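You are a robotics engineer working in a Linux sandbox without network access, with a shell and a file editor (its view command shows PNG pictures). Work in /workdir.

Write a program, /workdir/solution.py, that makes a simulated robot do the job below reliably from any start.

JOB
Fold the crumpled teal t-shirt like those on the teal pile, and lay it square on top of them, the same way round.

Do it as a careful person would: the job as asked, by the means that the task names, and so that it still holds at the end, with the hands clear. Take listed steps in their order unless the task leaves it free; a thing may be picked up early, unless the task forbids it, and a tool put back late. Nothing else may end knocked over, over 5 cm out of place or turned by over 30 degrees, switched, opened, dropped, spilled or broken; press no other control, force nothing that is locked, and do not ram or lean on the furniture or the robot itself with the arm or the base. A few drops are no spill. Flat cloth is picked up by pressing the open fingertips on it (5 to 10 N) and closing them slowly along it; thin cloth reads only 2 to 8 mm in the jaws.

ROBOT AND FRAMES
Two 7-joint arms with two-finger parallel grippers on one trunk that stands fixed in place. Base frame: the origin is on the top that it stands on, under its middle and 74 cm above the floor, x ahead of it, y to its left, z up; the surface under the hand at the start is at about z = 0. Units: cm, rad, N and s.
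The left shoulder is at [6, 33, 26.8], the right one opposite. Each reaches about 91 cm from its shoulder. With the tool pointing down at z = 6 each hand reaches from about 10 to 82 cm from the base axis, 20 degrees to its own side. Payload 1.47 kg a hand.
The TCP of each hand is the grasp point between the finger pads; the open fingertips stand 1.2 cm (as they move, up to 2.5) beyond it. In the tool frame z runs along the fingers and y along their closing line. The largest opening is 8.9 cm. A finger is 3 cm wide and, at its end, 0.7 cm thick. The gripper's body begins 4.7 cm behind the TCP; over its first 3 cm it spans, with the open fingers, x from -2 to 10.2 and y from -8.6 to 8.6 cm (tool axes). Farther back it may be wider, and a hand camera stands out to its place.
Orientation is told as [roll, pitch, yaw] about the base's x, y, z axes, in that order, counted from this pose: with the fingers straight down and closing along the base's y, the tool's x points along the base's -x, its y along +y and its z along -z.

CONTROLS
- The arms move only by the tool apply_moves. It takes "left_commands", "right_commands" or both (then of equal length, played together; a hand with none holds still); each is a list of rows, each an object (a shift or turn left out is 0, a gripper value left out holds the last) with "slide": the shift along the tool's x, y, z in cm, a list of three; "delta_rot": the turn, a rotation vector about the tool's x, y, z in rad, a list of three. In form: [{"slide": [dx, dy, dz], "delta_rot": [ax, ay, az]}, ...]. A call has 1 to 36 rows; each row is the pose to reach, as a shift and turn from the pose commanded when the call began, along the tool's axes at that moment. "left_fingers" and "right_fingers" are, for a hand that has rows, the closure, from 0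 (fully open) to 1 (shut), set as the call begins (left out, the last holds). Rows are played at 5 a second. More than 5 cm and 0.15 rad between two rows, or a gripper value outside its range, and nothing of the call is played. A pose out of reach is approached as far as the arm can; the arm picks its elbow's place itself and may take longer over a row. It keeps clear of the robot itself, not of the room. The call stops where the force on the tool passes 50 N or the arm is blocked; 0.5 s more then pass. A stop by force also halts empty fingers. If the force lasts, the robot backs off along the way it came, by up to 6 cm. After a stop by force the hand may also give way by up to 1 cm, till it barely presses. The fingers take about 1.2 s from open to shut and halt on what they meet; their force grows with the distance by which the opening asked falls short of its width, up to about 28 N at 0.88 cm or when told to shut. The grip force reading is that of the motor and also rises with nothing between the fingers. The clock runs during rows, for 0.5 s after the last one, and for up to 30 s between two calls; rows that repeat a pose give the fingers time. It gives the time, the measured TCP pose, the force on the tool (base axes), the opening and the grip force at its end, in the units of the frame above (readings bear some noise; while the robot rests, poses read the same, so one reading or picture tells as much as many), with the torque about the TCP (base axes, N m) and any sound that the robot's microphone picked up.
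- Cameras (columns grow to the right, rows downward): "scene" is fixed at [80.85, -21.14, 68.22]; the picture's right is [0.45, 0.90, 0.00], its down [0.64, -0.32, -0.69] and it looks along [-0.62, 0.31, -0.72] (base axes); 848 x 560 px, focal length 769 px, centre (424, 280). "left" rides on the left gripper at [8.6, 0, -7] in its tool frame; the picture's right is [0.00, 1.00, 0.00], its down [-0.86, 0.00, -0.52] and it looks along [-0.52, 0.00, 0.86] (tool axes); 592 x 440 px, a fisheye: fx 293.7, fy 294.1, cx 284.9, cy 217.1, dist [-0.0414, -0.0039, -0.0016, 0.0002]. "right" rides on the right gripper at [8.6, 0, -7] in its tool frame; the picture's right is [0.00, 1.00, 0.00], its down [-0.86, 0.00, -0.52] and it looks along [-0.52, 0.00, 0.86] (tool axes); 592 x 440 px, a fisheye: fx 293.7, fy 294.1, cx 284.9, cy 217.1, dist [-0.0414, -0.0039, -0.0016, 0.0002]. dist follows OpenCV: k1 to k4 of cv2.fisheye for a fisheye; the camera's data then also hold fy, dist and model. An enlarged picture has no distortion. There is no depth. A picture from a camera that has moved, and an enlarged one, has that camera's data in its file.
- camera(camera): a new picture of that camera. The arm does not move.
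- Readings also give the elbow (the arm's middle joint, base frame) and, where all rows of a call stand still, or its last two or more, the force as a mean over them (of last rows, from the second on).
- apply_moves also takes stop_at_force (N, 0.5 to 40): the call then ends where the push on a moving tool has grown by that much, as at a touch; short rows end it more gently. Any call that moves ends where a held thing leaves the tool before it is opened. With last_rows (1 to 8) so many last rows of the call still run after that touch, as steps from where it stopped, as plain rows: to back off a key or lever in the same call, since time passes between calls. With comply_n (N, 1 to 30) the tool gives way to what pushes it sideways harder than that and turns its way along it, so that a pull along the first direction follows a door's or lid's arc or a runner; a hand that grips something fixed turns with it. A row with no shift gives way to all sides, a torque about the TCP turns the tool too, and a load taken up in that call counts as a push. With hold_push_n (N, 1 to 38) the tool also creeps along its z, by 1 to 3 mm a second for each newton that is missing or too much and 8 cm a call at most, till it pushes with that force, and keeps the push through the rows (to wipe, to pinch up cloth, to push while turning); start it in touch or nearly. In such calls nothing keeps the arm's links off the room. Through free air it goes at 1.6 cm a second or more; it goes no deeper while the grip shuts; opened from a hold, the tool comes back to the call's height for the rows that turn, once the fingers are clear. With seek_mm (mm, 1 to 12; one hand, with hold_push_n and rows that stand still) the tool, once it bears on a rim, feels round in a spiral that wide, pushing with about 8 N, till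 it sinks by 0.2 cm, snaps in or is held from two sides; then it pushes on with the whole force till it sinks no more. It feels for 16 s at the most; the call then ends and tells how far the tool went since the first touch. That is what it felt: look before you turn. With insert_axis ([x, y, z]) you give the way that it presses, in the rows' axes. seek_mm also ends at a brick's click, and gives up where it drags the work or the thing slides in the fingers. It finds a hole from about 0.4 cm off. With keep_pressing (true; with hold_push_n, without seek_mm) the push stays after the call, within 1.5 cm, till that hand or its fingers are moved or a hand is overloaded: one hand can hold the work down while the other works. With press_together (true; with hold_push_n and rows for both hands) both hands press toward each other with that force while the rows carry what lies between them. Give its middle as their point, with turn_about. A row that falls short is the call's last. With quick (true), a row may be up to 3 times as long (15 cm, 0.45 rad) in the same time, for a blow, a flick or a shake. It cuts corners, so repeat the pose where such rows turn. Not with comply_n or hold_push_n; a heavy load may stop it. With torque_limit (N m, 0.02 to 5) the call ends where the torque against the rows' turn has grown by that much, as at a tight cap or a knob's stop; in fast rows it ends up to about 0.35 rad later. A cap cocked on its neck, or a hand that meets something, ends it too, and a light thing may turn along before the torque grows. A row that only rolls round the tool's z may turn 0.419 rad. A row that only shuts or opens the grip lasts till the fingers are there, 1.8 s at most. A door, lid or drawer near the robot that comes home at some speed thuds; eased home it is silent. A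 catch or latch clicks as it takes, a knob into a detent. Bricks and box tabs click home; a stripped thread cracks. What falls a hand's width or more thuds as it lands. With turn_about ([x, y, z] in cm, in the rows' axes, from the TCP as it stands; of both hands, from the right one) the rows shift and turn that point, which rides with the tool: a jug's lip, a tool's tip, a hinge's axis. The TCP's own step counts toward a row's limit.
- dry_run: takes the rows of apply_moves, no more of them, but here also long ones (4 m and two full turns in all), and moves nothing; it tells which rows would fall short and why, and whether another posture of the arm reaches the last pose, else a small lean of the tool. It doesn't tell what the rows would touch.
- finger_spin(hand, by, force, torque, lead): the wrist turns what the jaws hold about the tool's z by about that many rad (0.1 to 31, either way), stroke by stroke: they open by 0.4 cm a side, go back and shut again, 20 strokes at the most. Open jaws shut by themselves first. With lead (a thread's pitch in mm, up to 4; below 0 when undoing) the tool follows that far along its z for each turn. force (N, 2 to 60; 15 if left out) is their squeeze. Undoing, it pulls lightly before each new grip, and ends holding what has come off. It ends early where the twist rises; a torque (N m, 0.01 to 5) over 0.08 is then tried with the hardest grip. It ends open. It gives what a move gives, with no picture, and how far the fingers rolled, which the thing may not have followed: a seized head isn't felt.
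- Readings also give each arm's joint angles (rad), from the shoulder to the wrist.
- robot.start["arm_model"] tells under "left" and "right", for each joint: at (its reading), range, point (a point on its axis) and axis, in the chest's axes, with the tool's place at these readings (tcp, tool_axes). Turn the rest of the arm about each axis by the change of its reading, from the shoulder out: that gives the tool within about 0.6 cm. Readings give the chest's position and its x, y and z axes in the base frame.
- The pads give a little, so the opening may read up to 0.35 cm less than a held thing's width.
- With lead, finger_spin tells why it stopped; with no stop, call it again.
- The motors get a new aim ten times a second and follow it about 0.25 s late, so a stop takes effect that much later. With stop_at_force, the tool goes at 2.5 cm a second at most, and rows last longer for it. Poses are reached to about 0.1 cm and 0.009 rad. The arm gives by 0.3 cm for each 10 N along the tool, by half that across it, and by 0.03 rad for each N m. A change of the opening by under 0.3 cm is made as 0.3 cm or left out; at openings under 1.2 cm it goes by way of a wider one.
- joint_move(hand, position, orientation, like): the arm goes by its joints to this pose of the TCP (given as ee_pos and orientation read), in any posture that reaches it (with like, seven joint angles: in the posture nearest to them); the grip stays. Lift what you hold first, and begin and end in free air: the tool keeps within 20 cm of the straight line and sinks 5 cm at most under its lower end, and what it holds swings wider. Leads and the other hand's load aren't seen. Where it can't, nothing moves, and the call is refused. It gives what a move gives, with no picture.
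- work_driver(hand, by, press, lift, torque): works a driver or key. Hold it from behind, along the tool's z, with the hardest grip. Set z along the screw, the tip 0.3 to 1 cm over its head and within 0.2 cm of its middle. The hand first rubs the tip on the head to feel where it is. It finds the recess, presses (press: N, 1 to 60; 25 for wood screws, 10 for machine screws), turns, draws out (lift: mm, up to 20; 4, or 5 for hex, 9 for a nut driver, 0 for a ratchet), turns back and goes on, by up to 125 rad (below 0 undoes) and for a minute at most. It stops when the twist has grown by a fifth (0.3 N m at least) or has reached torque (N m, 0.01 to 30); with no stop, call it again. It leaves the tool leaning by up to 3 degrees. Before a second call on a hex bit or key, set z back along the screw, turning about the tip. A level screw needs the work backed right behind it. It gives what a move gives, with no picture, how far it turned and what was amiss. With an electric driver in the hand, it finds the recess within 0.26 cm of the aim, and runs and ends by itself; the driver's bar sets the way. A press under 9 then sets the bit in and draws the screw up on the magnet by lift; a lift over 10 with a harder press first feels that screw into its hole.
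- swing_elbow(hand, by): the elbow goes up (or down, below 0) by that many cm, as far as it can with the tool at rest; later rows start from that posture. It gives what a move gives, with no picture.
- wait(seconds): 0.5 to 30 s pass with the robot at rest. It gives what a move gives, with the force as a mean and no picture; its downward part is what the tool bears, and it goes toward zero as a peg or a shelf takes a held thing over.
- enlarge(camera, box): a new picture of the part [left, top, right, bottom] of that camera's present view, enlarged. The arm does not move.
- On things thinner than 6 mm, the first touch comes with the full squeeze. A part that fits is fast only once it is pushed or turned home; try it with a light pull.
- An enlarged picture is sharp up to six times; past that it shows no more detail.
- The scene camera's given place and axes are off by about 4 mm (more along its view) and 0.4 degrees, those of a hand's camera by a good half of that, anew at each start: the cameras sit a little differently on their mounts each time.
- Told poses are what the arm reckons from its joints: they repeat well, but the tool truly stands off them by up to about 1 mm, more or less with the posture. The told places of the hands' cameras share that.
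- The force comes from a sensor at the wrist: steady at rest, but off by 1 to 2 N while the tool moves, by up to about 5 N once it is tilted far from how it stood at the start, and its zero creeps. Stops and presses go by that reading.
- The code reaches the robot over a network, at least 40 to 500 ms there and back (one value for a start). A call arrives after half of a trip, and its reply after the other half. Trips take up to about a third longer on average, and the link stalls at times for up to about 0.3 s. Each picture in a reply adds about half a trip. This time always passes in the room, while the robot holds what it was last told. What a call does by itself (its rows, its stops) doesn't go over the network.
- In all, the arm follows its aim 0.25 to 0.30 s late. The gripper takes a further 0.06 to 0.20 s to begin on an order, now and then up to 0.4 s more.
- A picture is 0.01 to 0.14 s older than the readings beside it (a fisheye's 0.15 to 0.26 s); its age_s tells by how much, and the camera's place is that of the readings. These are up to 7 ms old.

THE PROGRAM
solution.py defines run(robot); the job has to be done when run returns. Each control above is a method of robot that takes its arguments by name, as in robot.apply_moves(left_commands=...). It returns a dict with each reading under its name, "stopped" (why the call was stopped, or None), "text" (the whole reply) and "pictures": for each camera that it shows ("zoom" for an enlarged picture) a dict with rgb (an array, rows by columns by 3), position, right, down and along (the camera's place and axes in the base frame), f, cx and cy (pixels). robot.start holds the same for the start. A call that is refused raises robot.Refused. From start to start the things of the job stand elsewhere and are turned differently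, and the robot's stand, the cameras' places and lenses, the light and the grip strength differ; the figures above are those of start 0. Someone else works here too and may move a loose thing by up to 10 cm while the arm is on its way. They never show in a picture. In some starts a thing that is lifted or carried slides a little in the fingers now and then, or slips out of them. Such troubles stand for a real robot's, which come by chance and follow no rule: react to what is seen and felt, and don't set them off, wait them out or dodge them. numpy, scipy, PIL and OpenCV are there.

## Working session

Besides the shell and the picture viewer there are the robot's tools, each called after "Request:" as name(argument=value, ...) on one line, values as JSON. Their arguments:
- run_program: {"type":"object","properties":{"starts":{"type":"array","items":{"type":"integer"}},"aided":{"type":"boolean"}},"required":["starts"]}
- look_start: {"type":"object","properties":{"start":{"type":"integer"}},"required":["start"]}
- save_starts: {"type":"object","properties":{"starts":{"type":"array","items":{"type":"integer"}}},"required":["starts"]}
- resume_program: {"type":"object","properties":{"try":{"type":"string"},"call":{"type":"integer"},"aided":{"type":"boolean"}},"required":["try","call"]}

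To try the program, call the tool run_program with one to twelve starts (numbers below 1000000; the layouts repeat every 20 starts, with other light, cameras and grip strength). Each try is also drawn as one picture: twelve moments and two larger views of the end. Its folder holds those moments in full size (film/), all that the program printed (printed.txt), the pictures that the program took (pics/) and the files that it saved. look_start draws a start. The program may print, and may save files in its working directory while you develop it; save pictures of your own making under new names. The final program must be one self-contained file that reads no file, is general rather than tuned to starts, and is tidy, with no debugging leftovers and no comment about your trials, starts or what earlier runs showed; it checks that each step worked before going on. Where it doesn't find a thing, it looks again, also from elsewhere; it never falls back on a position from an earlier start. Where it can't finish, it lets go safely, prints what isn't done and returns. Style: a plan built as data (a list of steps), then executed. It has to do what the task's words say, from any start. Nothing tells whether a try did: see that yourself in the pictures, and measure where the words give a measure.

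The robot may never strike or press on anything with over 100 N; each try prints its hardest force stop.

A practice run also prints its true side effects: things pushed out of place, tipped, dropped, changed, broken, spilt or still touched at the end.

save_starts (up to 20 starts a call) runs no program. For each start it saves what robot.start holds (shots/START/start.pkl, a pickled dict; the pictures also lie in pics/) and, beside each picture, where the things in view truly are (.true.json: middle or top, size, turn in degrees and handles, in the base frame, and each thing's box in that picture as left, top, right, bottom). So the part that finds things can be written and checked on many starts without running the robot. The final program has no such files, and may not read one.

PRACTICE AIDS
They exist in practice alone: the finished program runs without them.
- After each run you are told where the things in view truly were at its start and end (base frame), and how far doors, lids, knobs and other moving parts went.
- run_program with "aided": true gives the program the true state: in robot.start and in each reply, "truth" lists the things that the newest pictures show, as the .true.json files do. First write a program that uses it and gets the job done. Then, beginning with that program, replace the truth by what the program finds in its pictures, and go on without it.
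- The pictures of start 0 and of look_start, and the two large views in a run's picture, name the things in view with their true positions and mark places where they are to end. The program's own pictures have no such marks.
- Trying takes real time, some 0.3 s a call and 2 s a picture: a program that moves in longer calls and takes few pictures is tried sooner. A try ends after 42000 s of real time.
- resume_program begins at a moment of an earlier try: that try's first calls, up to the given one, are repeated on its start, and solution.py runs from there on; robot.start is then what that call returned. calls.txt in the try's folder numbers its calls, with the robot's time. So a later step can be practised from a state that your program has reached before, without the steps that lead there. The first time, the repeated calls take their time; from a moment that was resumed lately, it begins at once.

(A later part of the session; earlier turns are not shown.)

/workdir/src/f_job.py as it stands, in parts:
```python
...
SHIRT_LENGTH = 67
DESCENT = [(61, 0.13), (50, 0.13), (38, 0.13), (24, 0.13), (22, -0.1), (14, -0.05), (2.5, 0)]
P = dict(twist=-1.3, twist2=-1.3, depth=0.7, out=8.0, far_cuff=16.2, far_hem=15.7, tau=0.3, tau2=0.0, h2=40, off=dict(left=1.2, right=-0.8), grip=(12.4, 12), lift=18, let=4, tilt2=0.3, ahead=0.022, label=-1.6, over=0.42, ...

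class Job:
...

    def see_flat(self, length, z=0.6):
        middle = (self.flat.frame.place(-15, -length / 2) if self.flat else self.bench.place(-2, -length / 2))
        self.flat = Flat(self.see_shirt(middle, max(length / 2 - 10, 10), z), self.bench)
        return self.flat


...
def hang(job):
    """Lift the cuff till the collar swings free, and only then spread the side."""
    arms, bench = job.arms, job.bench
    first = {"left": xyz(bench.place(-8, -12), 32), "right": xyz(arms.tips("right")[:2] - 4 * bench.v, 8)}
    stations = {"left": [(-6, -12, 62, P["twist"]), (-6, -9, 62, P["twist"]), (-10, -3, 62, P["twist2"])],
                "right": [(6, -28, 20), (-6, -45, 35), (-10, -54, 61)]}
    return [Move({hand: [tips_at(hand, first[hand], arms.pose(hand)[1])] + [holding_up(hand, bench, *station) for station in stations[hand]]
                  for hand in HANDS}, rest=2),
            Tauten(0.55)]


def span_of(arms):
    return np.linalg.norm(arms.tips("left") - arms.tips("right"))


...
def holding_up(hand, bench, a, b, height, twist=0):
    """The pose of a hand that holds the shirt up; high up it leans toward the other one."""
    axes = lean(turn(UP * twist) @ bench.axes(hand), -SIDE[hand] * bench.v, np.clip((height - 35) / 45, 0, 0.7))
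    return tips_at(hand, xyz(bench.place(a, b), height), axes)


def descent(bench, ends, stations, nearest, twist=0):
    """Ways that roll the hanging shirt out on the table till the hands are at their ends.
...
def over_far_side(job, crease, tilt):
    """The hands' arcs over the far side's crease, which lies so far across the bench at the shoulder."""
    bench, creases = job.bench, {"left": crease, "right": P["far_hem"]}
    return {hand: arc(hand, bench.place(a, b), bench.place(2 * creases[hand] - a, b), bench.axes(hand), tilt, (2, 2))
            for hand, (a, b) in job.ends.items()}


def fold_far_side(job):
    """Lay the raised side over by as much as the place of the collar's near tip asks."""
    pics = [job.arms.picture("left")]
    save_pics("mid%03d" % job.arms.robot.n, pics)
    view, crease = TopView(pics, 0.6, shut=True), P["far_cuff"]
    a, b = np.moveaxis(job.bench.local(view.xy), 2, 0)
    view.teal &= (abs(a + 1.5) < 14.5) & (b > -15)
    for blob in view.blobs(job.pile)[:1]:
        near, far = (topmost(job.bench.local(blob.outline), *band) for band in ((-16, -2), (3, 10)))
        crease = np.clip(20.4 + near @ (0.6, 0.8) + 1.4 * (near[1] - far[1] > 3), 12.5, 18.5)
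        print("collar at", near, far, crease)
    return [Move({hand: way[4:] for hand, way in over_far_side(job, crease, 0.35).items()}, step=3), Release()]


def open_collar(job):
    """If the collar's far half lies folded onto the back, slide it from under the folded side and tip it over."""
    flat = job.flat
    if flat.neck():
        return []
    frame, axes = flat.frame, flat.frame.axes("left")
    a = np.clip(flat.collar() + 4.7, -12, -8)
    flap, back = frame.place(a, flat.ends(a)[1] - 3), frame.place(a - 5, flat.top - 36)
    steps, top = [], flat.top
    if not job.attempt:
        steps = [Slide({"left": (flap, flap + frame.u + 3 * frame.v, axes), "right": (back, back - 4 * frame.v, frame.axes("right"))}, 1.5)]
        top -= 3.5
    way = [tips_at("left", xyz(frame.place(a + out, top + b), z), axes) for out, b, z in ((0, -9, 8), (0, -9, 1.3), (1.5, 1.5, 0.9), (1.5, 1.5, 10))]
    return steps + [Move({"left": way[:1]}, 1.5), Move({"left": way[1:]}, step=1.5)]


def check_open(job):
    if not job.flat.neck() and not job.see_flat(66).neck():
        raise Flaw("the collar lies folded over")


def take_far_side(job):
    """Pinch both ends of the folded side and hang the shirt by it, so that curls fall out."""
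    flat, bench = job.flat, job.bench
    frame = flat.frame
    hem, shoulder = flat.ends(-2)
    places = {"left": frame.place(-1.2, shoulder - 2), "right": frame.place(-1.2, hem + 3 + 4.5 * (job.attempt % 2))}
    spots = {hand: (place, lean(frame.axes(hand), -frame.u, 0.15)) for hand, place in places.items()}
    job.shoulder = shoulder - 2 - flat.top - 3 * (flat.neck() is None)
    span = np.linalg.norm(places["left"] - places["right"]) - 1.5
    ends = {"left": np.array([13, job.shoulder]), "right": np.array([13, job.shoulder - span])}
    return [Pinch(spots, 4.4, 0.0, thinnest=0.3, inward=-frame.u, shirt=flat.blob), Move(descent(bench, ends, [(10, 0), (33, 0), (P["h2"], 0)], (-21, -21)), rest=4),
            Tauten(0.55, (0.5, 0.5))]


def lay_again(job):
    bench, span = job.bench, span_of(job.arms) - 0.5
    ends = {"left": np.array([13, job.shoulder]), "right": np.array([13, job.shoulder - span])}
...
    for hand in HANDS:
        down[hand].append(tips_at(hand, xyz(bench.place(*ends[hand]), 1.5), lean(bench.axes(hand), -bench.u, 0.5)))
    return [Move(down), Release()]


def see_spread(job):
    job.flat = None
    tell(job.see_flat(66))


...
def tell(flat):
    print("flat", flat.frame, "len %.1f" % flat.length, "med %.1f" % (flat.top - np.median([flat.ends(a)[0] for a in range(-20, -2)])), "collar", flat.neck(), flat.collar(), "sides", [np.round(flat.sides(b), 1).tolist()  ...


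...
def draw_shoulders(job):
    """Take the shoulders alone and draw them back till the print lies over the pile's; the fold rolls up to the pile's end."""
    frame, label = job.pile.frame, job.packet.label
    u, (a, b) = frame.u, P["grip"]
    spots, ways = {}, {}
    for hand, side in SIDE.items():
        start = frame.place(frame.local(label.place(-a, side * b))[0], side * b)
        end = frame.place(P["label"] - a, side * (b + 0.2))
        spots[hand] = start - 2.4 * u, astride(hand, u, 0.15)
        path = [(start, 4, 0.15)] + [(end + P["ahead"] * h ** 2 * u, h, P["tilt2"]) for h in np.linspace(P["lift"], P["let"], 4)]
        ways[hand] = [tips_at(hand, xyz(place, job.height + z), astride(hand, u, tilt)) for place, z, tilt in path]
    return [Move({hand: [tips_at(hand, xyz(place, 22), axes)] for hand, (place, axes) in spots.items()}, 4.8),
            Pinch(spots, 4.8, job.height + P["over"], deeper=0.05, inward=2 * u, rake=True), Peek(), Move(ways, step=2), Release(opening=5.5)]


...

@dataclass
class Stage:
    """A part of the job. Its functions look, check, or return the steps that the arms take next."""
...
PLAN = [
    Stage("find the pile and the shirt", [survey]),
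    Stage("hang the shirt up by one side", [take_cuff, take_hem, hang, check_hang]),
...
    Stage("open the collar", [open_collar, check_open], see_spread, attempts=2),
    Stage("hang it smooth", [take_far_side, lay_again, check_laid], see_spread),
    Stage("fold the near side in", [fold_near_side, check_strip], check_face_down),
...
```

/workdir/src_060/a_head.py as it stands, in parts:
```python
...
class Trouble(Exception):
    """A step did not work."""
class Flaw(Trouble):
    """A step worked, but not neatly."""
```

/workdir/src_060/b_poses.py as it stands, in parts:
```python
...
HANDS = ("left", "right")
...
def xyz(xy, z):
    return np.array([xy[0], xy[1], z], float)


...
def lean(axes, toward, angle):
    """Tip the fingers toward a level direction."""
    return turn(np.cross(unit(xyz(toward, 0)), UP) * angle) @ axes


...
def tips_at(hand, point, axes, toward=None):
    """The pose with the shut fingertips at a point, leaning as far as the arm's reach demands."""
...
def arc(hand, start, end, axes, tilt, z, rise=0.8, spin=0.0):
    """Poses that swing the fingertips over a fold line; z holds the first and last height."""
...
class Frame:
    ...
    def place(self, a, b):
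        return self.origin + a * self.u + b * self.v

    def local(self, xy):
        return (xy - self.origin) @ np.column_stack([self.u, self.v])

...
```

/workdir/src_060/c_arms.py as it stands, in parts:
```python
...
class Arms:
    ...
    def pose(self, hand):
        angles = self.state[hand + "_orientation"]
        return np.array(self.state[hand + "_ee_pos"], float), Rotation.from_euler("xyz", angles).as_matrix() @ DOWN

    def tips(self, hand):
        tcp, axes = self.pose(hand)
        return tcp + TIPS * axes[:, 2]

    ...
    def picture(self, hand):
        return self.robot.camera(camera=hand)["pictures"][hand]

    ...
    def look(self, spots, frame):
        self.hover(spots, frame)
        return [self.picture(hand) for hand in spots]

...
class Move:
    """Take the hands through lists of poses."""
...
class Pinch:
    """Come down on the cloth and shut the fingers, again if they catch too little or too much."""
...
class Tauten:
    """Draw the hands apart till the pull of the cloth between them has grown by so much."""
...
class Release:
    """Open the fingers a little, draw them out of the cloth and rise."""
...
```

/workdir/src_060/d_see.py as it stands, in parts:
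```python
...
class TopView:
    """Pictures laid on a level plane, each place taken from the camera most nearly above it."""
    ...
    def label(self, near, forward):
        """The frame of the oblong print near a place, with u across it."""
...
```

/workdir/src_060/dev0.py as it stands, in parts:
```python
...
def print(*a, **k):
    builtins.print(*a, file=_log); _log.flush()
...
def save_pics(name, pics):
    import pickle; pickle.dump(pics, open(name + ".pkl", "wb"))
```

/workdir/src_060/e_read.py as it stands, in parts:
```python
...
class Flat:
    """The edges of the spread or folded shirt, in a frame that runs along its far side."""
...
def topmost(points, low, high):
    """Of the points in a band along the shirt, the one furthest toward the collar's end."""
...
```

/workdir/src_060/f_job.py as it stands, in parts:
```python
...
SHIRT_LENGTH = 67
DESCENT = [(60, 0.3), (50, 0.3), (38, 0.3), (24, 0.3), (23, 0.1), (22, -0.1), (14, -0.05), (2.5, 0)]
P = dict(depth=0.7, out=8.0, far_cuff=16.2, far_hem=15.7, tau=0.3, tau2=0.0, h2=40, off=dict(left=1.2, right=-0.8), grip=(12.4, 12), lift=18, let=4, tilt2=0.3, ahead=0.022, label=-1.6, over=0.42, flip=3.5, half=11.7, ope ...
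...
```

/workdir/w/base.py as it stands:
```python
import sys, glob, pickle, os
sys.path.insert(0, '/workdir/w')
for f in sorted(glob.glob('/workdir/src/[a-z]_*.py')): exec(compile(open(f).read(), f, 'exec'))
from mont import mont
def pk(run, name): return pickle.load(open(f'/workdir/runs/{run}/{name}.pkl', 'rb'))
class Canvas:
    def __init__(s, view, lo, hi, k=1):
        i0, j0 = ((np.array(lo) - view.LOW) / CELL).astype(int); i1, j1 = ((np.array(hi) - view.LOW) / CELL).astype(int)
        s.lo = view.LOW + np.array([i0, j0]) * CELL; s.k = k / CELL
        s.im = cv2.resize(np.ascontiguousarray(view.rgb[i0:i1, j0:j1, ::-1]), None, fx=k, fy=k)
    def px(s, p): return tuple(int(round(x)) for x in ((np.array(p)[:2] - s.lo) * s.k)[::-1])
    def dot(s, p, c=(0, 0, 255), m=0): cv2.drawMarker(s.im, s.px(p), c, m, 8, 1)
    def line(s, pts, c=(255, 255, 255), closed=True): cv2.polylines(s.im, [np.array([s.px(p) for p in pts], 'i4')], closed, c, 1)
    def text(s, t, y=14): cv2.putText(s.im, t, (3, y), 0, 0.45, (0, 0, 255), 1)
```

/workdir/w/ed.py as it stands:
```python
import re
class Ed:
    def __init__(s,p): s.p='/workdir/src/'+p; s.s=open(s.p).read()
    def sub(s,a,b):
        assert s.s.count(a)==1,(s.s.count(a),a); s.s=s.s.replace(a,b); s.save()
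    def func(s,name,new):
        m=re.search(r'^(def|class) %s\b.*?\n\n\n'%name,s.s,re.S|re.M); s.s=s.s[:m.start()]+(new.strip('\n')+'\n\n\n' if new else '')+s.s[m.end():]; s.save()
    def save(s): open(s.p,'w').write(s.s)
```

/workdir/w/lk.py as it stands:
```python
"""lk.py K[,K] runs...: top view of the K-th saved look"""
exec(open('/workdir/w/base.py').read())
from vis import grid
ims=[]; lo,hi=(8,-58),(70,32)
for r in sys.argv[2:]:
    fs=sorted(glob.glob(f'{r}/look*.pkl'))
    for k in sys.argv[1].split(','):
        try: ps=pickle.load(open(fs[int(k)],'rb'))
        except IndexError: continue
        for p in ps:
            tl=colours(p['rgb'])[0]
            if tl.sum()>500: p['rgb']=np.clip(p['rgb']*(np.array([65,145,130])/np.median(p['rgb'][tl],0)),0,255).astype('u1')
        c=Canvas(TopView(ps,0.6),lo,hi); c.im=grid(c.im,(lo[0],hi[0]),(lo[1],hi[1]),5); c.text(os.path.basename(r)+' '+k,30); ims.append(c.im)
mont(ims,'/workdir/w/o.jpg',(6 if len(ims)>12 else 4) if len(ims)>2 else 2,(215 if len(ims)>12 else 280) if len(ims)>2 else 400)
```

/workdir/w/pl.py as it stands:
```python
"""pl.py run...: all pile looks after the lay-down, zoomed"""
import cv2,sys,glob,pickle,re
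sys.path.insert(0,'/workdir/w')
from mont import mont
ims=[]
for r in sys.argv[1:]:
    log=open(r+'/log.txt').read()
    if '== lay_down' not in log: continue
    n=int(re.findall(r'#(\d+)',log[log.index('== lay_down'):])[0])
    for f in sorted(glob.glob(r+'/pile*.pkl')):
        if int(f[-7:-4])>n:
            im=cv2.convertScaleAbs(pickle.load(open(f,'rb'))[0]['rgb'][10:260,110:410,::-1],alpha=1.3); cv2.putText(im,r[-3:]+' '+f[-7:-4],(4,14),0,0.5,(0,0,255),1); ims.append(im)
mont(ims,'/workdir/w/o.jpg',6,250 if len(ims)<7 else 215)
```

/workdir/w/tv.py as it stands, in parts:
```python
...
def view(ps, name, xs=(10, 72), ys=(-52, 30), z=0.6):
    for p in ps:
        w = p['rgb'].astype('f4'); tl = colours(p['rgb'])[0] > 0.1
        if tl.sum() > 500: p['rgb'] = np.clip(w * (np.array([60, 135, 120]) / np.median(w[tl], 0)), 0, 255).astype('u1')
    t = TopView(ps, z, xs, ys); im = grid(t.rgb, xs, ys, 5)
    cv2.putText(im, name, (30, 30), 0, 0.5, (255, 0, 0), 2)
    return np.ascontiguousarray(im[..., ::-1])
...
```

View /workdir/w/o.jpg

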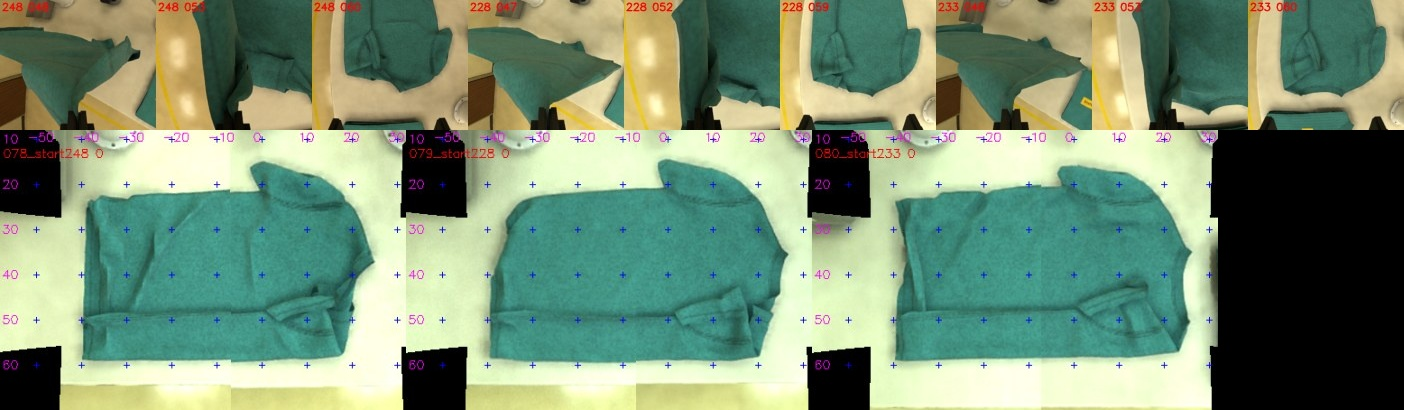

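```bash
cd /workdir/w && cat > x.py <<'E'
from ed import Ed
f=Ed('f_job.py')
f.sub('DESCENT = [(61, 0.13), (50, 0.13), (38, 0.13), (24, 0.13), (22, -0.1), (14, -0.05), (2.5, 0)]','DESCENT = [(60, 0.3), (50, 0.3), (38, 0.3), (24, 0.3), (23, 0.1), (22, -0.1), (14, -0.05), (2.5, 0)]')
f.sub('(-10, -3, 62, P["twist2"])','(-10, 6, 61, P["twist2"])')
f.sub('(-6, -9, 62, P["twist"])','(-6, -6, 62, P["twist"])')
f.sub('(-6, -45, 35), (-10, -54, 61)','(-6, -42, 35), (-10, -44.5, 69)')
E
python3 x.py; cd ..; cat > w/rd.py <<'E'
"""rd.py runs: truth before/after the redraw, relative to the pile"""
import re,sys,numpy as np
for r in sys.argv[1:]:
    log=open(f'{r}/log.txt').read()
    t=re.findall(r'TRUTH packet (\[\[.*?\]\]) neck (\[.*?\]) open \S+ top (\S+) pile \((\[.*?\]), (\S+)\) box (\[\[.*?\]\]) (\[.*\])',log)
    lab=re.findall(r'\nlabel \[\s*(\S+)\s+(\S+)\s*\] (\S+)',log); ch=re.findall(r'collar height (\S+)',log)[2:]
    if not t: continue
    g=re.search(r'== lay_down_packet\n.*? w(\S+) .*? w(\S+) ',log).groups(); s=r[-3:]+' g%s/%s'%g
    for k,x in enumerate(t):
        own,neck,top,c,yaw,box,cen=map(eval,x); a=np.radians(yaw-90); R=np.array([[np.cos(a),-np.sin(a)],[np.sin(a),np.cos(a)]])
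        L=lambda p:(np.array(p)[...,:2]-c[:2])@R
        b=L(box); far=b[b[:,0]>0]; far=far[np.argsort(far[:,1])]; h=L(own)[:2,0]
        s+=' | hem %.1f %.1f neck %.1f fold %.1f %.1f lab %.1f c%s'%(*h,L(neck)[0],*far[:,0],float(lab[k][0]),ch[k])
    print(s)
E
python3 w/rd.py runs/060*; python3 w/pl.py runs/060_start24[0-47] runs/060_start249 runs/060_start25[24]
```

```text
240 g0.67/0.76 | hem -10.3 -6.9 neck -12.5 fold 19.8 20.7 lab 2.8 c5.8 | hem -10.3 -6.8 neck -15.9 fold 18.2 19.1 lab -0.7 c5.6
241 g0.88/0.48 | hem -9.5 -9.7 neck -10.9 fold 18.4 19.3 lab 3.0 c6.2 | hem -9.1 -9.5 neck -16.5 fold 16.5 17.4 lab -1.7 c5.6
242 g0.84/0.8 | hem -11.2 -9.5 neck -6.8 fold 20.0 20.0 lab 2.1 c7.0 | hem -10.8 -9.3 neck -14.8 fold 18.6 19.2 lab -0.1 c5.8
243 g0.83/0.8 | hem -9.9 -9.5 neck -13.3 fold 18.9 19.7 lab 2.1 c6.2 | hem -9.6 -9.3 neck -15.8 fold 18.7 18.7 lab -0.3 c5.6
244 g0.77/0.67 | hem -10.5 -6.4 neck -11.5 fold 19.4 19.8 lab 3.7 c6.4 | hem -14.5 -11.4 neck -16.4 fold 15.2 15.1 lab -1.4 c6.8
246 g0.72/0.8 | hem -10.1 -11.5 neck -13.0 fold 18.0 19.2 lab 2.2 c7.0 | hem -10.1 -11.4 neck -15.8 fold 16.9 17.8 lab -0.6 c6.4
247 g0.86/1.05 | hem -11.5 -11.7 neck -6.2 fold 17.2 18.2 lab 1.9 c7.6
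248 g0.96/1.2 | hem -12.5 -10.3 neck -9.0 fold 16.9 18.2 lab 0.8 c7.4 | hem -13.6 -9.9 neck -10.0 fold 15.6 17.5 lab 0.3 c7.0
249 g0.8/0.85 | hem -8.9 -9.6 neck -9.8 fold 21.1 19.5 lab 3.2 c6.0 | hem -7.9 -9.2 neck -14.4 fold 18.8 19.0 lab -0.2 c5.6
252 g0.69/0.76 | hem -10.7 -6.5 neck -11.7 fold 18.5 18.1 lab 3.3 c6.2 | hem -10.5 -6.0 neck -16.1 fold 17.2 15.2 lab -0.8 c5.4
254 g0.71/0.71 | hem -10.7 -8.8 neck -7.0 fold 20.1 21.0 lab 3.9 c5.8 | hem -14.9 -13.4 neck -16.3 fold 15.9 17.0 lab -1.1 c6.0
```

View /workdir/w/o.jpg

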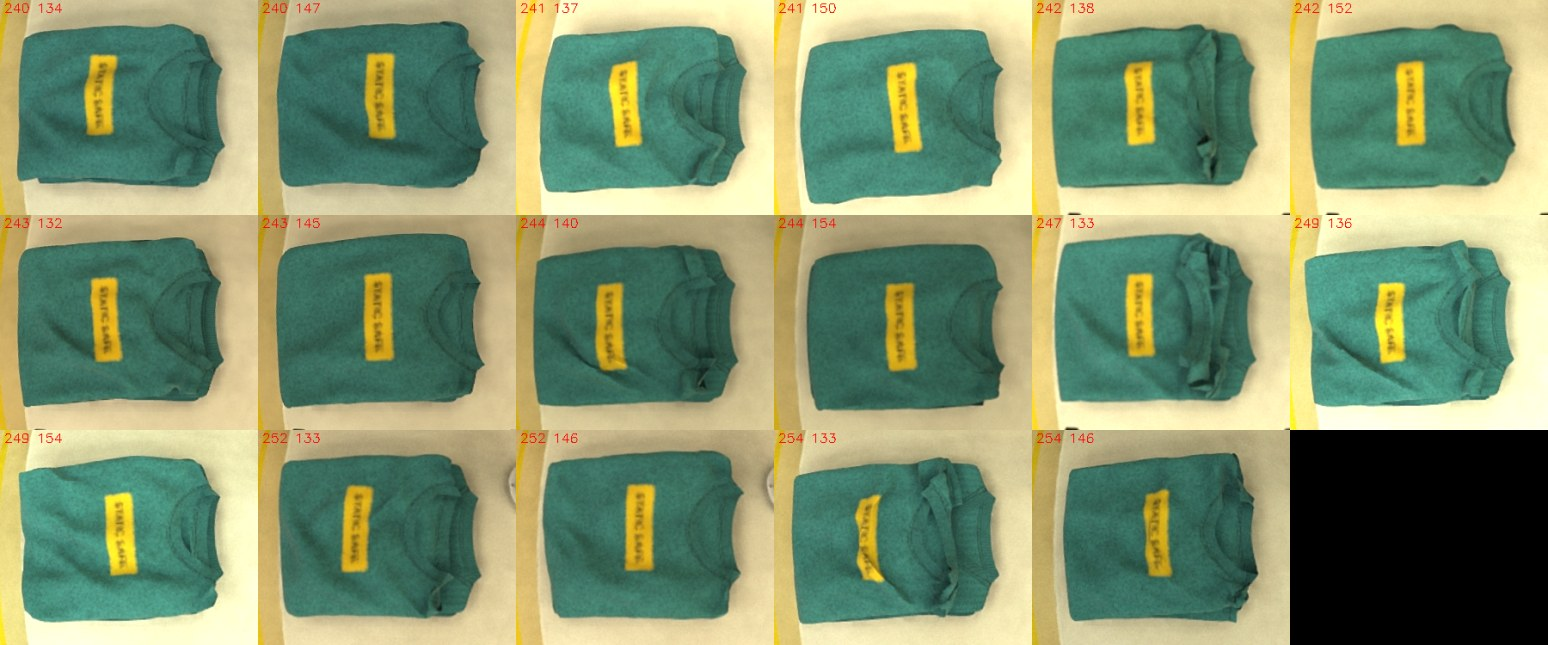

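```bash
cd /workdir && awk '/== fold_up_hem/{f=1} /== lay_down/{f=0} f' runs/060_start247/log.txt | sed 's/ j[-0-9.,]* e[-0-9,]*//g' | tail -22 | cut -c1-200; python3 w/lk.py -1 runs/060_start24[0-47] runs/060_start249 runs/060_start254
```

```text
collar height 3.8 top 3.8
#101 t=158 joint 52.0,44.5,32.0 o0.00,-0.00,1.57 F0.5,0.1,0.4 w8.89 g0 | 42.9,-47.0,38.0 o0.00,0.35,-1.57 F0.3,0.1,0.2 w8.89 g0
#102 t=159 joint 52.0,44.5,32.1 o0.00,-0.00,1.57 F0.5,0.2,0.4 w8.89 g0 | 42.9,-47.0,32.0 o-0.00,0.00,-1.57 F0.4,0.4,0.4 w8.89 g0
#103 t=163 apply 30.9,8.3,24.5 o-0.00,0.00,1.60 F0.4,0.1,0.4 w4.45 g0 | 56.3,-25.9,24.5 o0.00,-0.00,-1.53 F0.4,-0.1,0.0 w4.41 g0
#104 t=166 apply 31.8,-26.9,7.6 o-0.10,0.00,-3.11 F0.6,-0.1,-0.1 w3.63 g0 | 56.4,-26.3,7.7 o-0.10,0.03,-2.91 F0.1,0.1,0.2 w3.59 g0
#107 t=169 apply 31.9,-27.0,2.9 o-0.09,0.00,-3.11 F0.3,0.4,3.4 w3.63 g0 | 56.3,-26.2,2.8 o-0.10,0.02,-2.91 F1.0,-0.4,1.8 w3.59 g0
#108 t=171 apply 32.0,-26.9,2.9 o-0.09,0.00,-3.10 F1.3,-0.7,5.0 w0.59 g6 | 56.4,-26.2,2.9 o-0.10,0.02,-2.90 F-0.9,0.8,6.5 w0.55 g28
#109 t=172 apply 32.0,-26.9,2.9 o-0.09,0.00,-3.10 F1.2,-0.7,5.1 w0.59 g5 | 56.4,-26.2,2.9 o-0.10,0.02,-2.90 F-0.7,0.9,6.4 w0.55 g28
#110 t=177 apply 31.8,4.1,3.8 o-0.01,0.00,-3.11 F0.8,0.2,4.6 w0.51 g3 | 55.2,4.9,3.9 o0.00,0.01,-2.91 F-0.3,-0.2,5.3 w0.55 g28
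   TRUTH peek [[51.8, 7.1, 5.5], [36.8, 3.9, 3.7], [46.3, -0.4, 1.9], [39.6, 3.3, 0.7]] neck [42.9, 13.3, 0.2] open 0.29 top 5.5 pile ([47.0, 35.0, 2.9], 91.0) box [[29.8, 11.8, 1.7], [29.2, -19.5, 0.
   TRUTH  [[51.8, 7.1, 5.5], [36.8, 3.9, 3.7], [46.3, -0.4, 1.9], [39.6, 3.3, 0.7]] neck [42.9, 13.3, 0.2] open 0.29 top 5.5 pile ([47.0, 35.0, 2.9], 91.0) box [[29.8, 11.8, 1.7], [29.2, -19.5, 0.8], 
== lift_packet
pins {'left': array([31.78,  4.09]), 'right': array([55.17,  4.86])} seams {'left': array([31.5 , 12.58]), 'right': array([54.91, 12.61])} jaw 8.9
#112 t=178 apply 31.7,4.8,4.1 o-0.18,0.00,-3.11 F0.3,-0.8,1.6 w2.18 g0 | 55.0,5.5,3.9 o-0.17,0.04,-2.92 F0.4,-0.4,1.0 w2.22 g0
#113 t=180 apply 31.7,5.9,4.1 o-0.18,-0.01,-3.11 F-0.1,-0.1,1.7 w4.41 g0 | 55.1,6.7,4.2 o-0.17,0.03,-2.91 F0.3,0.0,0.7 w4.45 g0
#114 t=181 apply 31.6,7.0,3.8 o-0.17,0.00,-3.11 F0.4,0.2,2.0 w6.71 g0 | 55.1,7.9,3.7 o-0.18,0.04,-2.91 F0.0,0.6,1.7 w6.63 g0
#115 t=182 apply 31.6,8.2,3.0 o-0.18,0.00,-3.10 F0.4,-1.0,3.8 w8.97 g1 | 55.1,9.1,3.0 o-0.17,0.04,-2.91 F-1.2,-0.5,2.9 w8.93 g0
#116 t=184 apply 31.7,8.7,1.8 o0.10,0.00,-3.11 F-0.4,-0.3,7.1 w8.97 g1 | 55.1,9.5,1.9 o0.10,-0.02,-2.91 F-1.0,-0.2,4.3 w8.93 g0
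#117 t=187 apply 32.0,4.7,3.4 o0.11,0.01,-3.10 F1.7,-0.3,12.7 w1.01 g28 | 55.3,5.6,3.5 o0.10,-0.01,-2.91 F-1.0,-0.2,10.3 w1.29 g28
#118 t=188 apply 32.0,4.7,3.4 o0.11,0.01,-3.11 F1.5,-0.1,12.7 w1.01 g27 | 55.3,5.6,3.5 o0.10,-0.01,-2.91 F-0.9,-0.3,10.0 w1.29 g28
   TRUTH peek [[51.6, 8.5, 5.0], [36.4, 2.8, 4.1], [46.4, -0.7, 2.0], [39.9, 2.4, 0.5]] neck [43.6, 7.3, 0.7] open 0.24 top 5.8 pile ([47.0, 35.0, 2.9], 91.0) box [[33.9, 8.8, 0.1], [29.5, -19.7, 0.8]
#120 t=194 apply 46.9,43.4,38.9 o-0.18,-0.01,1.57 F0.7,-1.3,-0.4 w0.86 g24 | 46.5,19.5,38.7 o-0.32,-0.09,1.77 F0.5,1.6,-0.8 w1.05 g22
```

View /workdir/w/o.jpg

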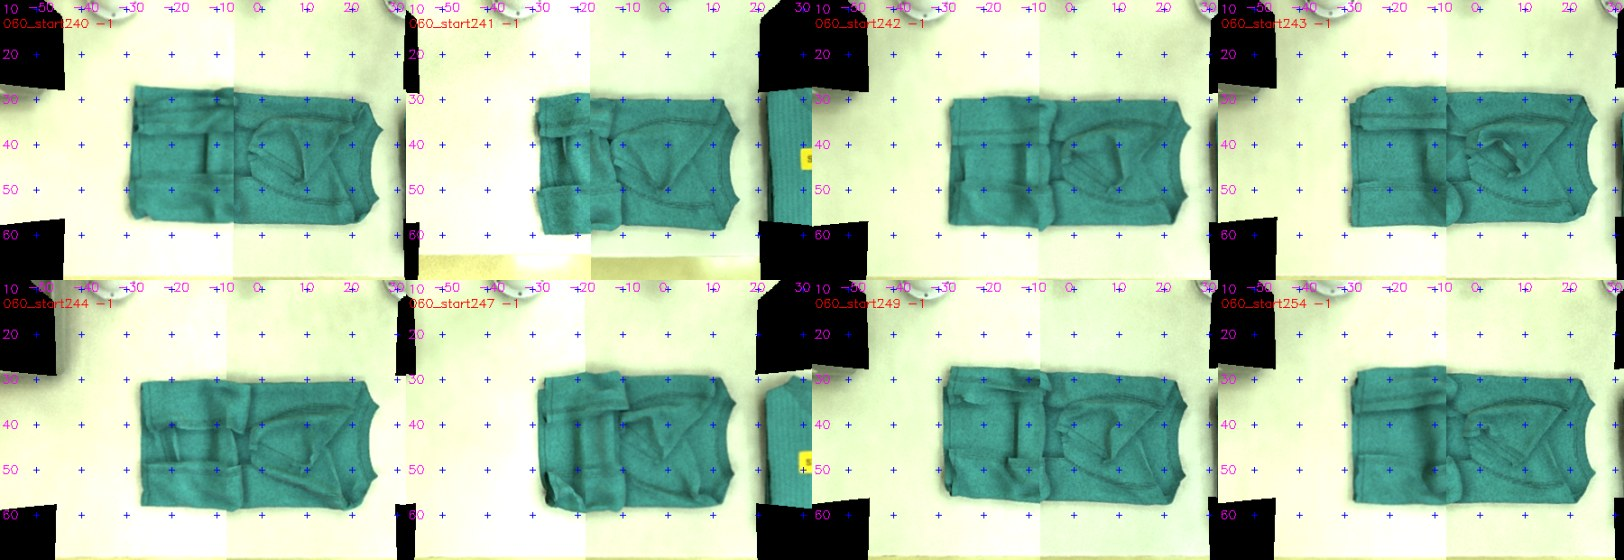

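```bash
cd /workdir/w && grep -h "^flat" ../runs/060_start24[0379]/log.txt | sed 's/.*len/len/' | cut -c1-20 | paste - - - - -; cat > x.py <<'E'
from ed import Ed
f=Ed('f_job.py')
f.func('hang','''
def spreading(job):
    """The hands' ways that lift the cuff till the collar swings free, and only then spread the side."""
    stations = {"left": [(-6, -12, 62, job.twist), (-6, -6, 62, job.twist), (-10, 6, 61, job.twist)],
                "right": [(6, -28, 20), (-6, -42, 35), (-10, -44.5, 69)]}
    return {hand: [holding_up(hand, job.bench, *station) for station in stations[hand]] for hand in HANDS}


def hang(job):
    arms, bench, job.twist = job.arms, job.bench, -1.3
    first = {"left": xyz(bench.place(-8, -12), 32), "right": xyz(arms.tips("right")[:2] - 4 * bench.v, 8)}
    return [Move({hand: [tips_at(hand, first[hand], arms.pose(hand)[1])] + way for hand, way in spreading(job).items()}, rest=2),
            Tauten(0.55)]


def hang_again(job):
    """After a bad lay-out, lift the shirt once more with the cuff twisted further."""
    if not job.attempt:
        return []
    job.twist = -1.7
    first = {"left": (0, -10, 38), "right": (4, -50, 18)}
    return [Move({hand: [holding_up(hand, job.bench, *first[hand])] + way for hand, way in spreading(job).items()}, rest=2)]
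''')
f.sub('P["twist2"])','job.twist)')
f.func('fold_far_side','''
def find_crease(job):
    """Place the far side's crease by the collar's near tip, and check that its far tip lies open."""
    pics = [job.arms.picture("left")]
    save_pics("mid%03d" % job.arms.robot.n, pics)
    outline = job.bench.local(job.collar_end(TopView(pics, 0.6, shut=True), (-16, -15), (13, 10)).outline)
    near, far = topmost(outline, -16, -2), topmost(outline, 3, 10)
    job.crease = np.clip(20.4 + near @ (0.6, 0.8), 12.5, 18.5)
    print("collar at", near, far, job.crease)
    if near[1] - far[1] > 2.5:
        raise Flaw("a shoulder lies folded over")


def fold_far_side(job):
    ways = over_far_side(job, job.crease, 0.35)
    return [Move({hand: way[4:] for hand, way in ways.items()}, step=3), Release(("left",) if P["keep"] else HANDS)]


def see_shoulders(job):
    pics = job.arms.look({"left": job.bench.place(0, -10)}, job.bench)
    save_pics("look%03d" % job.arms.robot.n, pics)
    job.flat = Flat(job.collar_end(TopView(pics, 0.6), (-40, -35), (25, 10)), job.bench)
    tell(job.flat)
''')
f.sub('''    def see_flat(self, length, z=0.6):''','''    def collar_end(self, view, low, high):
        """The part of the shirt that lies between two corners on the bench."""
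        places = self.bench.local(view.xy)
        view.teal &= ((low < places) & (places < high)).all(-1)
        blobs = view.blobs(self.pile)
        if not blobs:
            raise Trouble("the collar does not show")
        return blobs[0]

    def see_flat(self, length, z=0.6):''')
f.func('open_collar',''); f.func('check_open','')
f.func('take_far_side','''
def take_far_side(job):
    """Pinch the folded side at the shoulder, and at the hem unless its corner is still held; curls fall out as it hangs."""
    flat, bench, arms = job.flat, job.bench, job.arms
    frame = flat.frame
    hem, shoulder = flat.ends(-2)
    places = {"left": frame.place(-1.2, shoulder - 2), "right": frame.place(-1.2, hem + 3 + 4.5 * (job.attempt > P["keep"]))}
    spots = {hand: (place, lean(frame.axes(hand), -frame.u, 0.15)) for hand, place in places.items()}
    job.shoulder, job.flap = shoulder - 2 - flat.top, 0
    if "right" in arms.holding:
        places["right"], job.flap = arms.tips("right")[:2], P["flap"]
    ends = side_ends(job, np.linalg.norm(places["left"] - places["right"]) - 1.5)
    return [Pinch(spots, 4.4, 0.0, thinnest=0.3, inward=-frame.u, shirt=flat.blob),
            Move(descent(bench, ends, [(10, 0), (33, 0), (P["h2"], 0)], (-21, -21)), rest=4), Tauten(0.55, (0.5, 0.5))]


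def side_ends(job, span):
    return {"left": np.array([13, job.shoulder]), "right": np.array([13 + job.flap, job.shoulder - np.sqrt(span ** 2 - job.flap ** 2)])}
''')
f.func('lay_again','''
def lay_again(job):
    """Lay the shirt down; a hem corner that is held is folded in again."""
    bench, ends = job.bench, side_ends(job, span_of(job.arms) - 0.5)
    down = descent(bench, ends, [(38, 0), (32, 0), (22, 0), (12, 0)], (-21, -21))
    for hand in HANDS:
        down[hand].append(tips_at(hand, xyz(bench.place(*ends[hand]), 1.5), lean(bench.axes(hand), -bench.u, 0.5)))
    if not job.flap:
        return [Move(down), Release()]
    corner, axes = bench.place(*ends["right"]), bench.axes("right")
    down["right"][-1] = tips_at("right", xyz(corner - 2 * bench.u, 3), axes)
    return [Move(down), Move({"right": arc("right", corner, corner - P["back"] * bench.u, axes, 0.35, (2, 2))[1:]}, step=3), Release()]
''')
f.sub('P = dict(twist=-1.3, twist2=-1.3, ','P = dict(keep=1, flap=10.5, back=17.2, ')
f.sub('''    Stage("lay it out and fold that side in", [lay_out, fold_far_side, see_spread], attempts=1),
    Stage("open the collar", [open_collar, check_open], see_spread, attempts=2),
''','''    Stage("lay it out face down", [hang_again, lay_out, find_crease]),
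    Stage("fold the far side in", [fold_far_side, lambda job: (see_shoulders if P["keep"] else see_spread)(job)], attempts=1),
''')
c=Ed('c_arms.py')
s=c.s; i=s.index('@dataclass\nclass Slide'); j=s.index('@dataclass\nclass Tauten'); c.s=s[:i]+s[j:]; c.save()
f.sub('start = frame.place(frame.local(label.place(-a, side * b))[0], side * b)\n        end = frame.place(P["label"] - a, side * (b + 0.2))',
'''seen = frame.local(label.place(-a, side * b))[0]
        grip = min(seen, job.pile.length / 2 - P["stop"] - P["clear"])
        start, end = frame.place(grip, side * b), frame.place(P["label"] - a + grip - seen, side * (b + 0.2))''')
f.sub('P = dict(','P = dict(clear=2.9, ')
E
python3 x.py; cd ..; cat > w/v.py <<'E'
def vary():
    pass
def again(job):
    job.twist = -1.7
    return [Move(spreading(job), rest=2)]
def resume2(job):
    job.packet = None; job.arms.holding = set(HANDS)
    PLAN[:] = [Stage("x", [check_hang, again], attempts=1)] + PLAN[2:5]
    PLAN[1].attempts = PLAN[-1].attempts = 1
E
sh mk.sh
```

```text
len 61.1 med 59.2 co	len 67.1 med 67.8 co	len 67.3 med 67.9 co	len 67.0 med 67.6 co	len 54.5 med 55.1 co
len 62.9 med 62.1 co	len 66.8 med 67.2 co	len 66.9 med 67.4 co	len 67.1 med 67.5 co	len 53.5 med 53.9 co
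len 61.5 med 61.7 co	len 65.8 med 66.1 co	len 66.0 med 66.2 co	len 66.0 med 66.2 co	len 42.4 med 42.9 co
len 62.9 med 58.9 co	len 66.1 med 66.7 co	len 66.3 med 67.0 co	len 66.4 med 67.1 co	len 52.6 med 53.3 co
```

Request:
resume_program(try="060_start248", call=35)

```text
start 248: the program ran to its end; ended at 124 s after 28 calls; force stops 0; side effects: none; picture: runs/081_start248/film.png
truly, at the start (base frame, cm): teal t-shirt middle [43.0, 5.1, 2.0], its own corners (two of the hem, then the upper outer ends) [[55.2, 10.2, 0.2], [50.4, 12.1, 0.2], [50.7, 8.8, 0.5], [45.1, 11.9, 6.8]], the middle of its top edge [45.5, -19.5, 0.8], 26% lying open; folded teal t-shirt middle [42.0, 49.9, 2.9], turned 91.0 degrees; folded teal t-shirt middle [41.4, 50.7, 0.9], turned 89.0 degrees
truly, at the end (base frame, cm): teal t-shirt middle [40.7, -5.7, 0.7], its own corners (two of the hem, then the upper outer ends) [[50.0, -40.4, 1.2], [28.3, -39.3, 0.2], [19.1, 6.3, 0.1], [40.4, 8.4, 1.2]], the middle of its top edge [42.5, 20.6, 1.9], 67% lying open
lay it out face down: a shoulder lies folded over
```

```bash
cd /workdir; r=$(ls -d runs/* | tail -1); sed 's/ e[-0-9,]*//g' $r/log.txt | grep -v "^==" | cut -c1-215 | head -30; python3 w/lk.py 0,1 $r
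```

```text
span 52.920300986485486
#1 t=62 apply 33.5,33.4,63.1 o-0.58,-0.07,-0.10 F0.5,-0.4,-0.5 w0.24 g28 j0.8,-0.3,-0.9,1.1,0.5,2.3,-3.1 | 33.4,-20.1,70.8 o0.10,0.73,-1.50 F0.7,1.4,-0.4 w0.24 g28 j0.7,-0.2,-0.7,0.9,0.8,2.1,-1.1
#2 t=64 apply 22.9,35.2,62.1 o-0.55,-0.07,-0.11 F0.3,0.1,-0.5 w0.24 g28 j0.9,-0.8,-0.6,1.3,0.2,2.2,-2.7 | 16.0,-16.7,69.5 o0.00,0.70,-1.57 F0.6,1.3,0.0 w0.24 g28 j0.6,-0.6,-0.2,1.3,0.6,2.0,-0.8
#3 t=72 apply 73.1,15.1,5.0 o0.00,-0.00,1.57 F-0.6,0.0,-0.2 w0.24 g28 j0.6,1.1,-0.6,1.0,0.6,1.2,-1.6 | 65.0,-36.0,4.8 o-0.01,0.00,-1.58 F-0.1,0.1,0.1 w0.24 g27 j0.2,0.7,-0.3,1.7,0.3,0.8,-1.8
#4 t=76 apply 59.7,15.3,17.3 o0.00,-0.00,1.57 F-0.2,0.1,-0.3 w0.24 g28 j1.0,0.5,-0.9,1.7,0.4,1.1,-1.5 | 59.2,-36.1,11.3 o0.00,0.00,-1.57 F-0.1,0.2,-0.1 w0.24 g28 j0.3,0.4,-0.4,1.9,0.2,0.9,-1.8
collar at [-9.1  1.8] [ 5.1 -3. ] 16.38000000000001
SAY lay it out face down: a shoulder lies folded over
#6 t=79 apply 43.1,15.2,4.3 o-0.35,0.00,1.58 F-0.6,0.4,-0.2 w0.24 g28 j1.4,0.2,-1.0,2.7,-0.5,0.0,-0.6 | 49.7,-36.2,4.4 o0.35,-0.00,-1.57 F0.1,-0.2,-0.1 w0.24 g28 j0.2,0.2,-0.1,2.6,0.6,0.0,-2.2
#7 t=81 apply 43.2,15.2,4.3 o-0.35,0.00,1.57 F-0.5,0.7,-0.4 w3.04 g0 j1.4,0.2,-1.0,2.7,-0.5,0.0,-0.6 | 49.7,-36.2,4.4 o0.35,-0.00,-1.57 F0.2,-0.2,-0.1 w0.24 g28 j0.2,0.2,-0.1,2.6,0.6,0.0,-2.2
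#8 t=82 apply 41.7,15.2,16.1 o-0.35,0.00,1.57 F-0.2,0.7,-0.1 w3.04 g0 j1.5,-0.5,-0.9,2.6,-0.9,0.7,-0.3 | 49.7,-36.1,4.4 o0.35,-0.00,-1.57 F0.1,-0.2,0.1 w0.24 g27 j0.2,0.2,-0.1,2.6,0.6,0.0,-2.2
#9 t=85 apply 43.5,21.7,38.0 o0.00,0.35,1.57 F0.1,0.3,-0.1 w8.84 g0 j1.6,-0.9,-0.9,2.0,-0.4,1.5,-0.8 | 49.7,-36.2,4.4 o0.35,-0.00,-1.57 F0.1,-0.2,0.0 w0.24 g28 j0.2,0.2,-0.1,2.6,0.6,0.0,-2.2
flat Frame(origin=array([57.48, 26.6 ]), u=array([1.  , 0.05])) len 35.7 med 36.2 collar None -14.050061108656173 sides [[-35.5, -1.2], [-41.8, 0.5], [-40.4, 0.0], [-37.1, -0.2]]
#11 t=88 apply 57.2,19.0,7.7 o0.15,-0.00,1.62 F-0.1,0.2,0.2 w4.36 g0 j2.5,-0.9,-2.0,1.8,-0.8,1.2,-0.8 | 49.7,-36.2,4.4 o0.35,-0.00,-1.57 F0.3,-0.2,0.1 w0.24 g28 j0.2,0.2,-0.1,2.6,0.6,0.0,-2.2
#13 t=91 apply 57.0,18.8,2.8 o0.15,-0.00,1.63 F-0.5,0.0,1.3 w4.36 g0 j2.5,-0.9,-2.1,1.8,-0.8,1.1,-0.7 | 49.7,-36.2,4.4 o0.35,-0.00,-1.57 F0.3,-0.1,0.0 w0.24 g28 j0.2,0.2,-0.1,2.6,0.6,0.0,-2.2
#14 t=93 apply 57.1,18.9,3.0 o0.15,0.00,1.63 F-1.9,0.3,6.6 w0.56 g28 j2.5,-0.9,-2.1,1.8,-0.8,1.1,-0.7 | 49.7,-36.2,4.4 o0.35,-0.00,-1.57 F0.1,-0.3,0.2 w0.24 g28 j0.2,0.2,-0.1,2.6,0.6,0.0,-2.2
#15 t=97 apply 22.6,17.4,42.2 o0.00,0.10,1.57 F0.0,0.0,-1.0 w0.56 g28 j1.6,-1.0,-0.4,2.1,-0.3,1.8,-0.3 | 22.6,-36.5,52.8 o-0.00,0.34,-1.58 F0.1,0.8,-0.4 w0.24 g28 j0.4,-0.8,-0.4,1.7,0.1,2.1,-1.4
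#16 t=98 apply 22.6,17.9,42.3 o0.00,0.10,1.57 F-0.1,0.0,-0.5 w0.56 g28 j1.6,-1.0,-0.4,2.1,-0.3,1.8,-0.3 | 22.6,-36.9,52.8 o-0.00,0.34,-1.58 F0.2,0.8,-0.2 w0.24 g28 j0.4,-0.8,-0.4,1.7,0.1,2.1,-1.4
#17 t=99 apply 22.6,18.5,42.2 o0.00,0.10,1.57 F-0.5,-0.4,-0.7 w0.56 g28 j1.6,-1.0,-0.4,2.1,-0.3,1.8,-0.3 | 22.6,-37.4,52.8 o-0.00,0.34,-1.58 F0.3,1.2,-0.3 w0.24 g28 j0.4,-0.8,-0.4,1.7,0.1,2.1,-1.4
#18 t=100 apply 22.6,18.9,42.3 o0.01,0.11,1.57 F-0.3,-0.2,-0.7 w0.56 g27 j1.5,-1.0,-0.4,2.1,-0.3,1.8,-0.4 | 22.6,-37.9,52.9 o-0.00,0.34,-1.58 F0.2,1.3,-0.2 w0.24 g28 j0.4,-0.8,-0.4,1.7,0.0,2.1,-1.4
#19 t=102 apply 22.6,19.4,42.3 o0.01,0.11,1.57 F-0.3,-0.6,-1.0 w0.56 g28 j1.5,-1.0,-0.4,2.1,-0.3,1.9,-0.4 | 22.6,-38.4,52.8 o-0.00,0.34,-1.58 F0.4,1.5,-0.8 w0.24 g28 j0.4,-0.8,-0.4,1.7,0.0,2.2,-1.4
#20 t=106 apply 57.8,17.2,3.7 o0.50,-0.01,1.57 F0.0,0.1,0.4 w0.52 g28 j2.8,-1.1,-2.2,1.2,-0.6,1.6,-1.0 | 65.1,-38.9,5.6 o0.00,0.01,-1.57 F-0.5,0.0,0.6 w0.24 g28 j0.3,0.7,-0.5,1.7,0.4,0.9,-2.0
#21 t=109 apply 57.8,17.1,3.8 o0.50,-0.00,1.57 F-0.1,0.2,0.4 w0.52 g28 j2.8,-1.1,-2.2,1.2,-0.6,1.6,-1.0 | 48.9,-39.0,4.3 o0.35,-0.00,-1.57 F-0.2,-0.2,0.0 w0.24 g28 j0.3,0.2,-0.3,2.6,1.0,0.1,-2.5
#22 t=111 apply 57.8,17.1,3.8 o0.50,-0.00,1.57 F0.1,0.4,0.2 w3.12 g0 j2.8,-1.1,-2.2,1.2,-0.6,1.6,-1.0 | 48.9,-39.0,4.3 o0.35,-0.00,-1.57 F0.0,-0.2,-0.1 w3.12 g0 j0.3,0.2,-0.3,2.6,1.0,0.1,-2.5
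#23 t=114 apply 59.6,17.2,15.2 o0.50,-0.00,1.57 F0.3,0.3,0.0 w3.12 g0 j2.9,-1.1,-2.1,1.0,-0.6,1.9,-1.0 | 47.6,-38.9,16.1 o0.35,-0.00,-1.57 F-0.1,-0.2,-0.2 w3.12 g0 j0.4,-0.3,-0.6,2.6,-0.2,0.4,-1.6
#24 t=116 apply 59.5,17.1,24.2 o0.50,0.00,1.57 F0.1,0.0,-0.2 w3.12 g0 j3.1,-1.2,-1.8,0.5,-0.9,2.3,-1.0 | 47.6,-38.9,16.1 o0.35,-0.00,-1.57 F-0.2,-0.2,-0.4 w3.12 g0 j0.4,-0.3,-0.6,2.6,-0.2,0.4,-1.6 left hand out of r
#25 t=120 joint 58.8,17.4,32.0 o0.00,0.00,1.57 F-0.3,0.4,-0.1 w3.12 g0 j0.3,0.3,0.0,1.5,0.0,1.4,-1.3 | 47.6,-38.9,16.1 o0.35,-0.00,-1.57 F-0.2,-0.2,-0.4 w3.12 g0 j0.4,-0.3,-0.6,2.6,-0.2,0.4,-1.6
#26 t=123 apply 41.5,21.6,37.9 o-0.00,0.35,1.57 F-0.3,0.0,-0.4 w8.88 g0 j0.2,-0.4,-0.1,2.1,0.3,1.5,-1.5 | 41.6,-35.7,38.0 o-0.00,0.35,-1.58 F0.3,0.7,0.3 w8.84 g0 j0.5,-0.4,-0.6,2.0,0.1,1.6,-1.6
flat Frame(origin=array([60.2, 25.8]), u=array([ 1.  , -0.03])) len 64.6 med 65.3 collar None -15.789613400036583 sides [[-34.6, -4.0], [-40.9, -0.3], [-42.8, 0.6], [-36.7, 0.5], [-36.8, 0.2], [-35.3, -0.0], [-32.6,
end None
```

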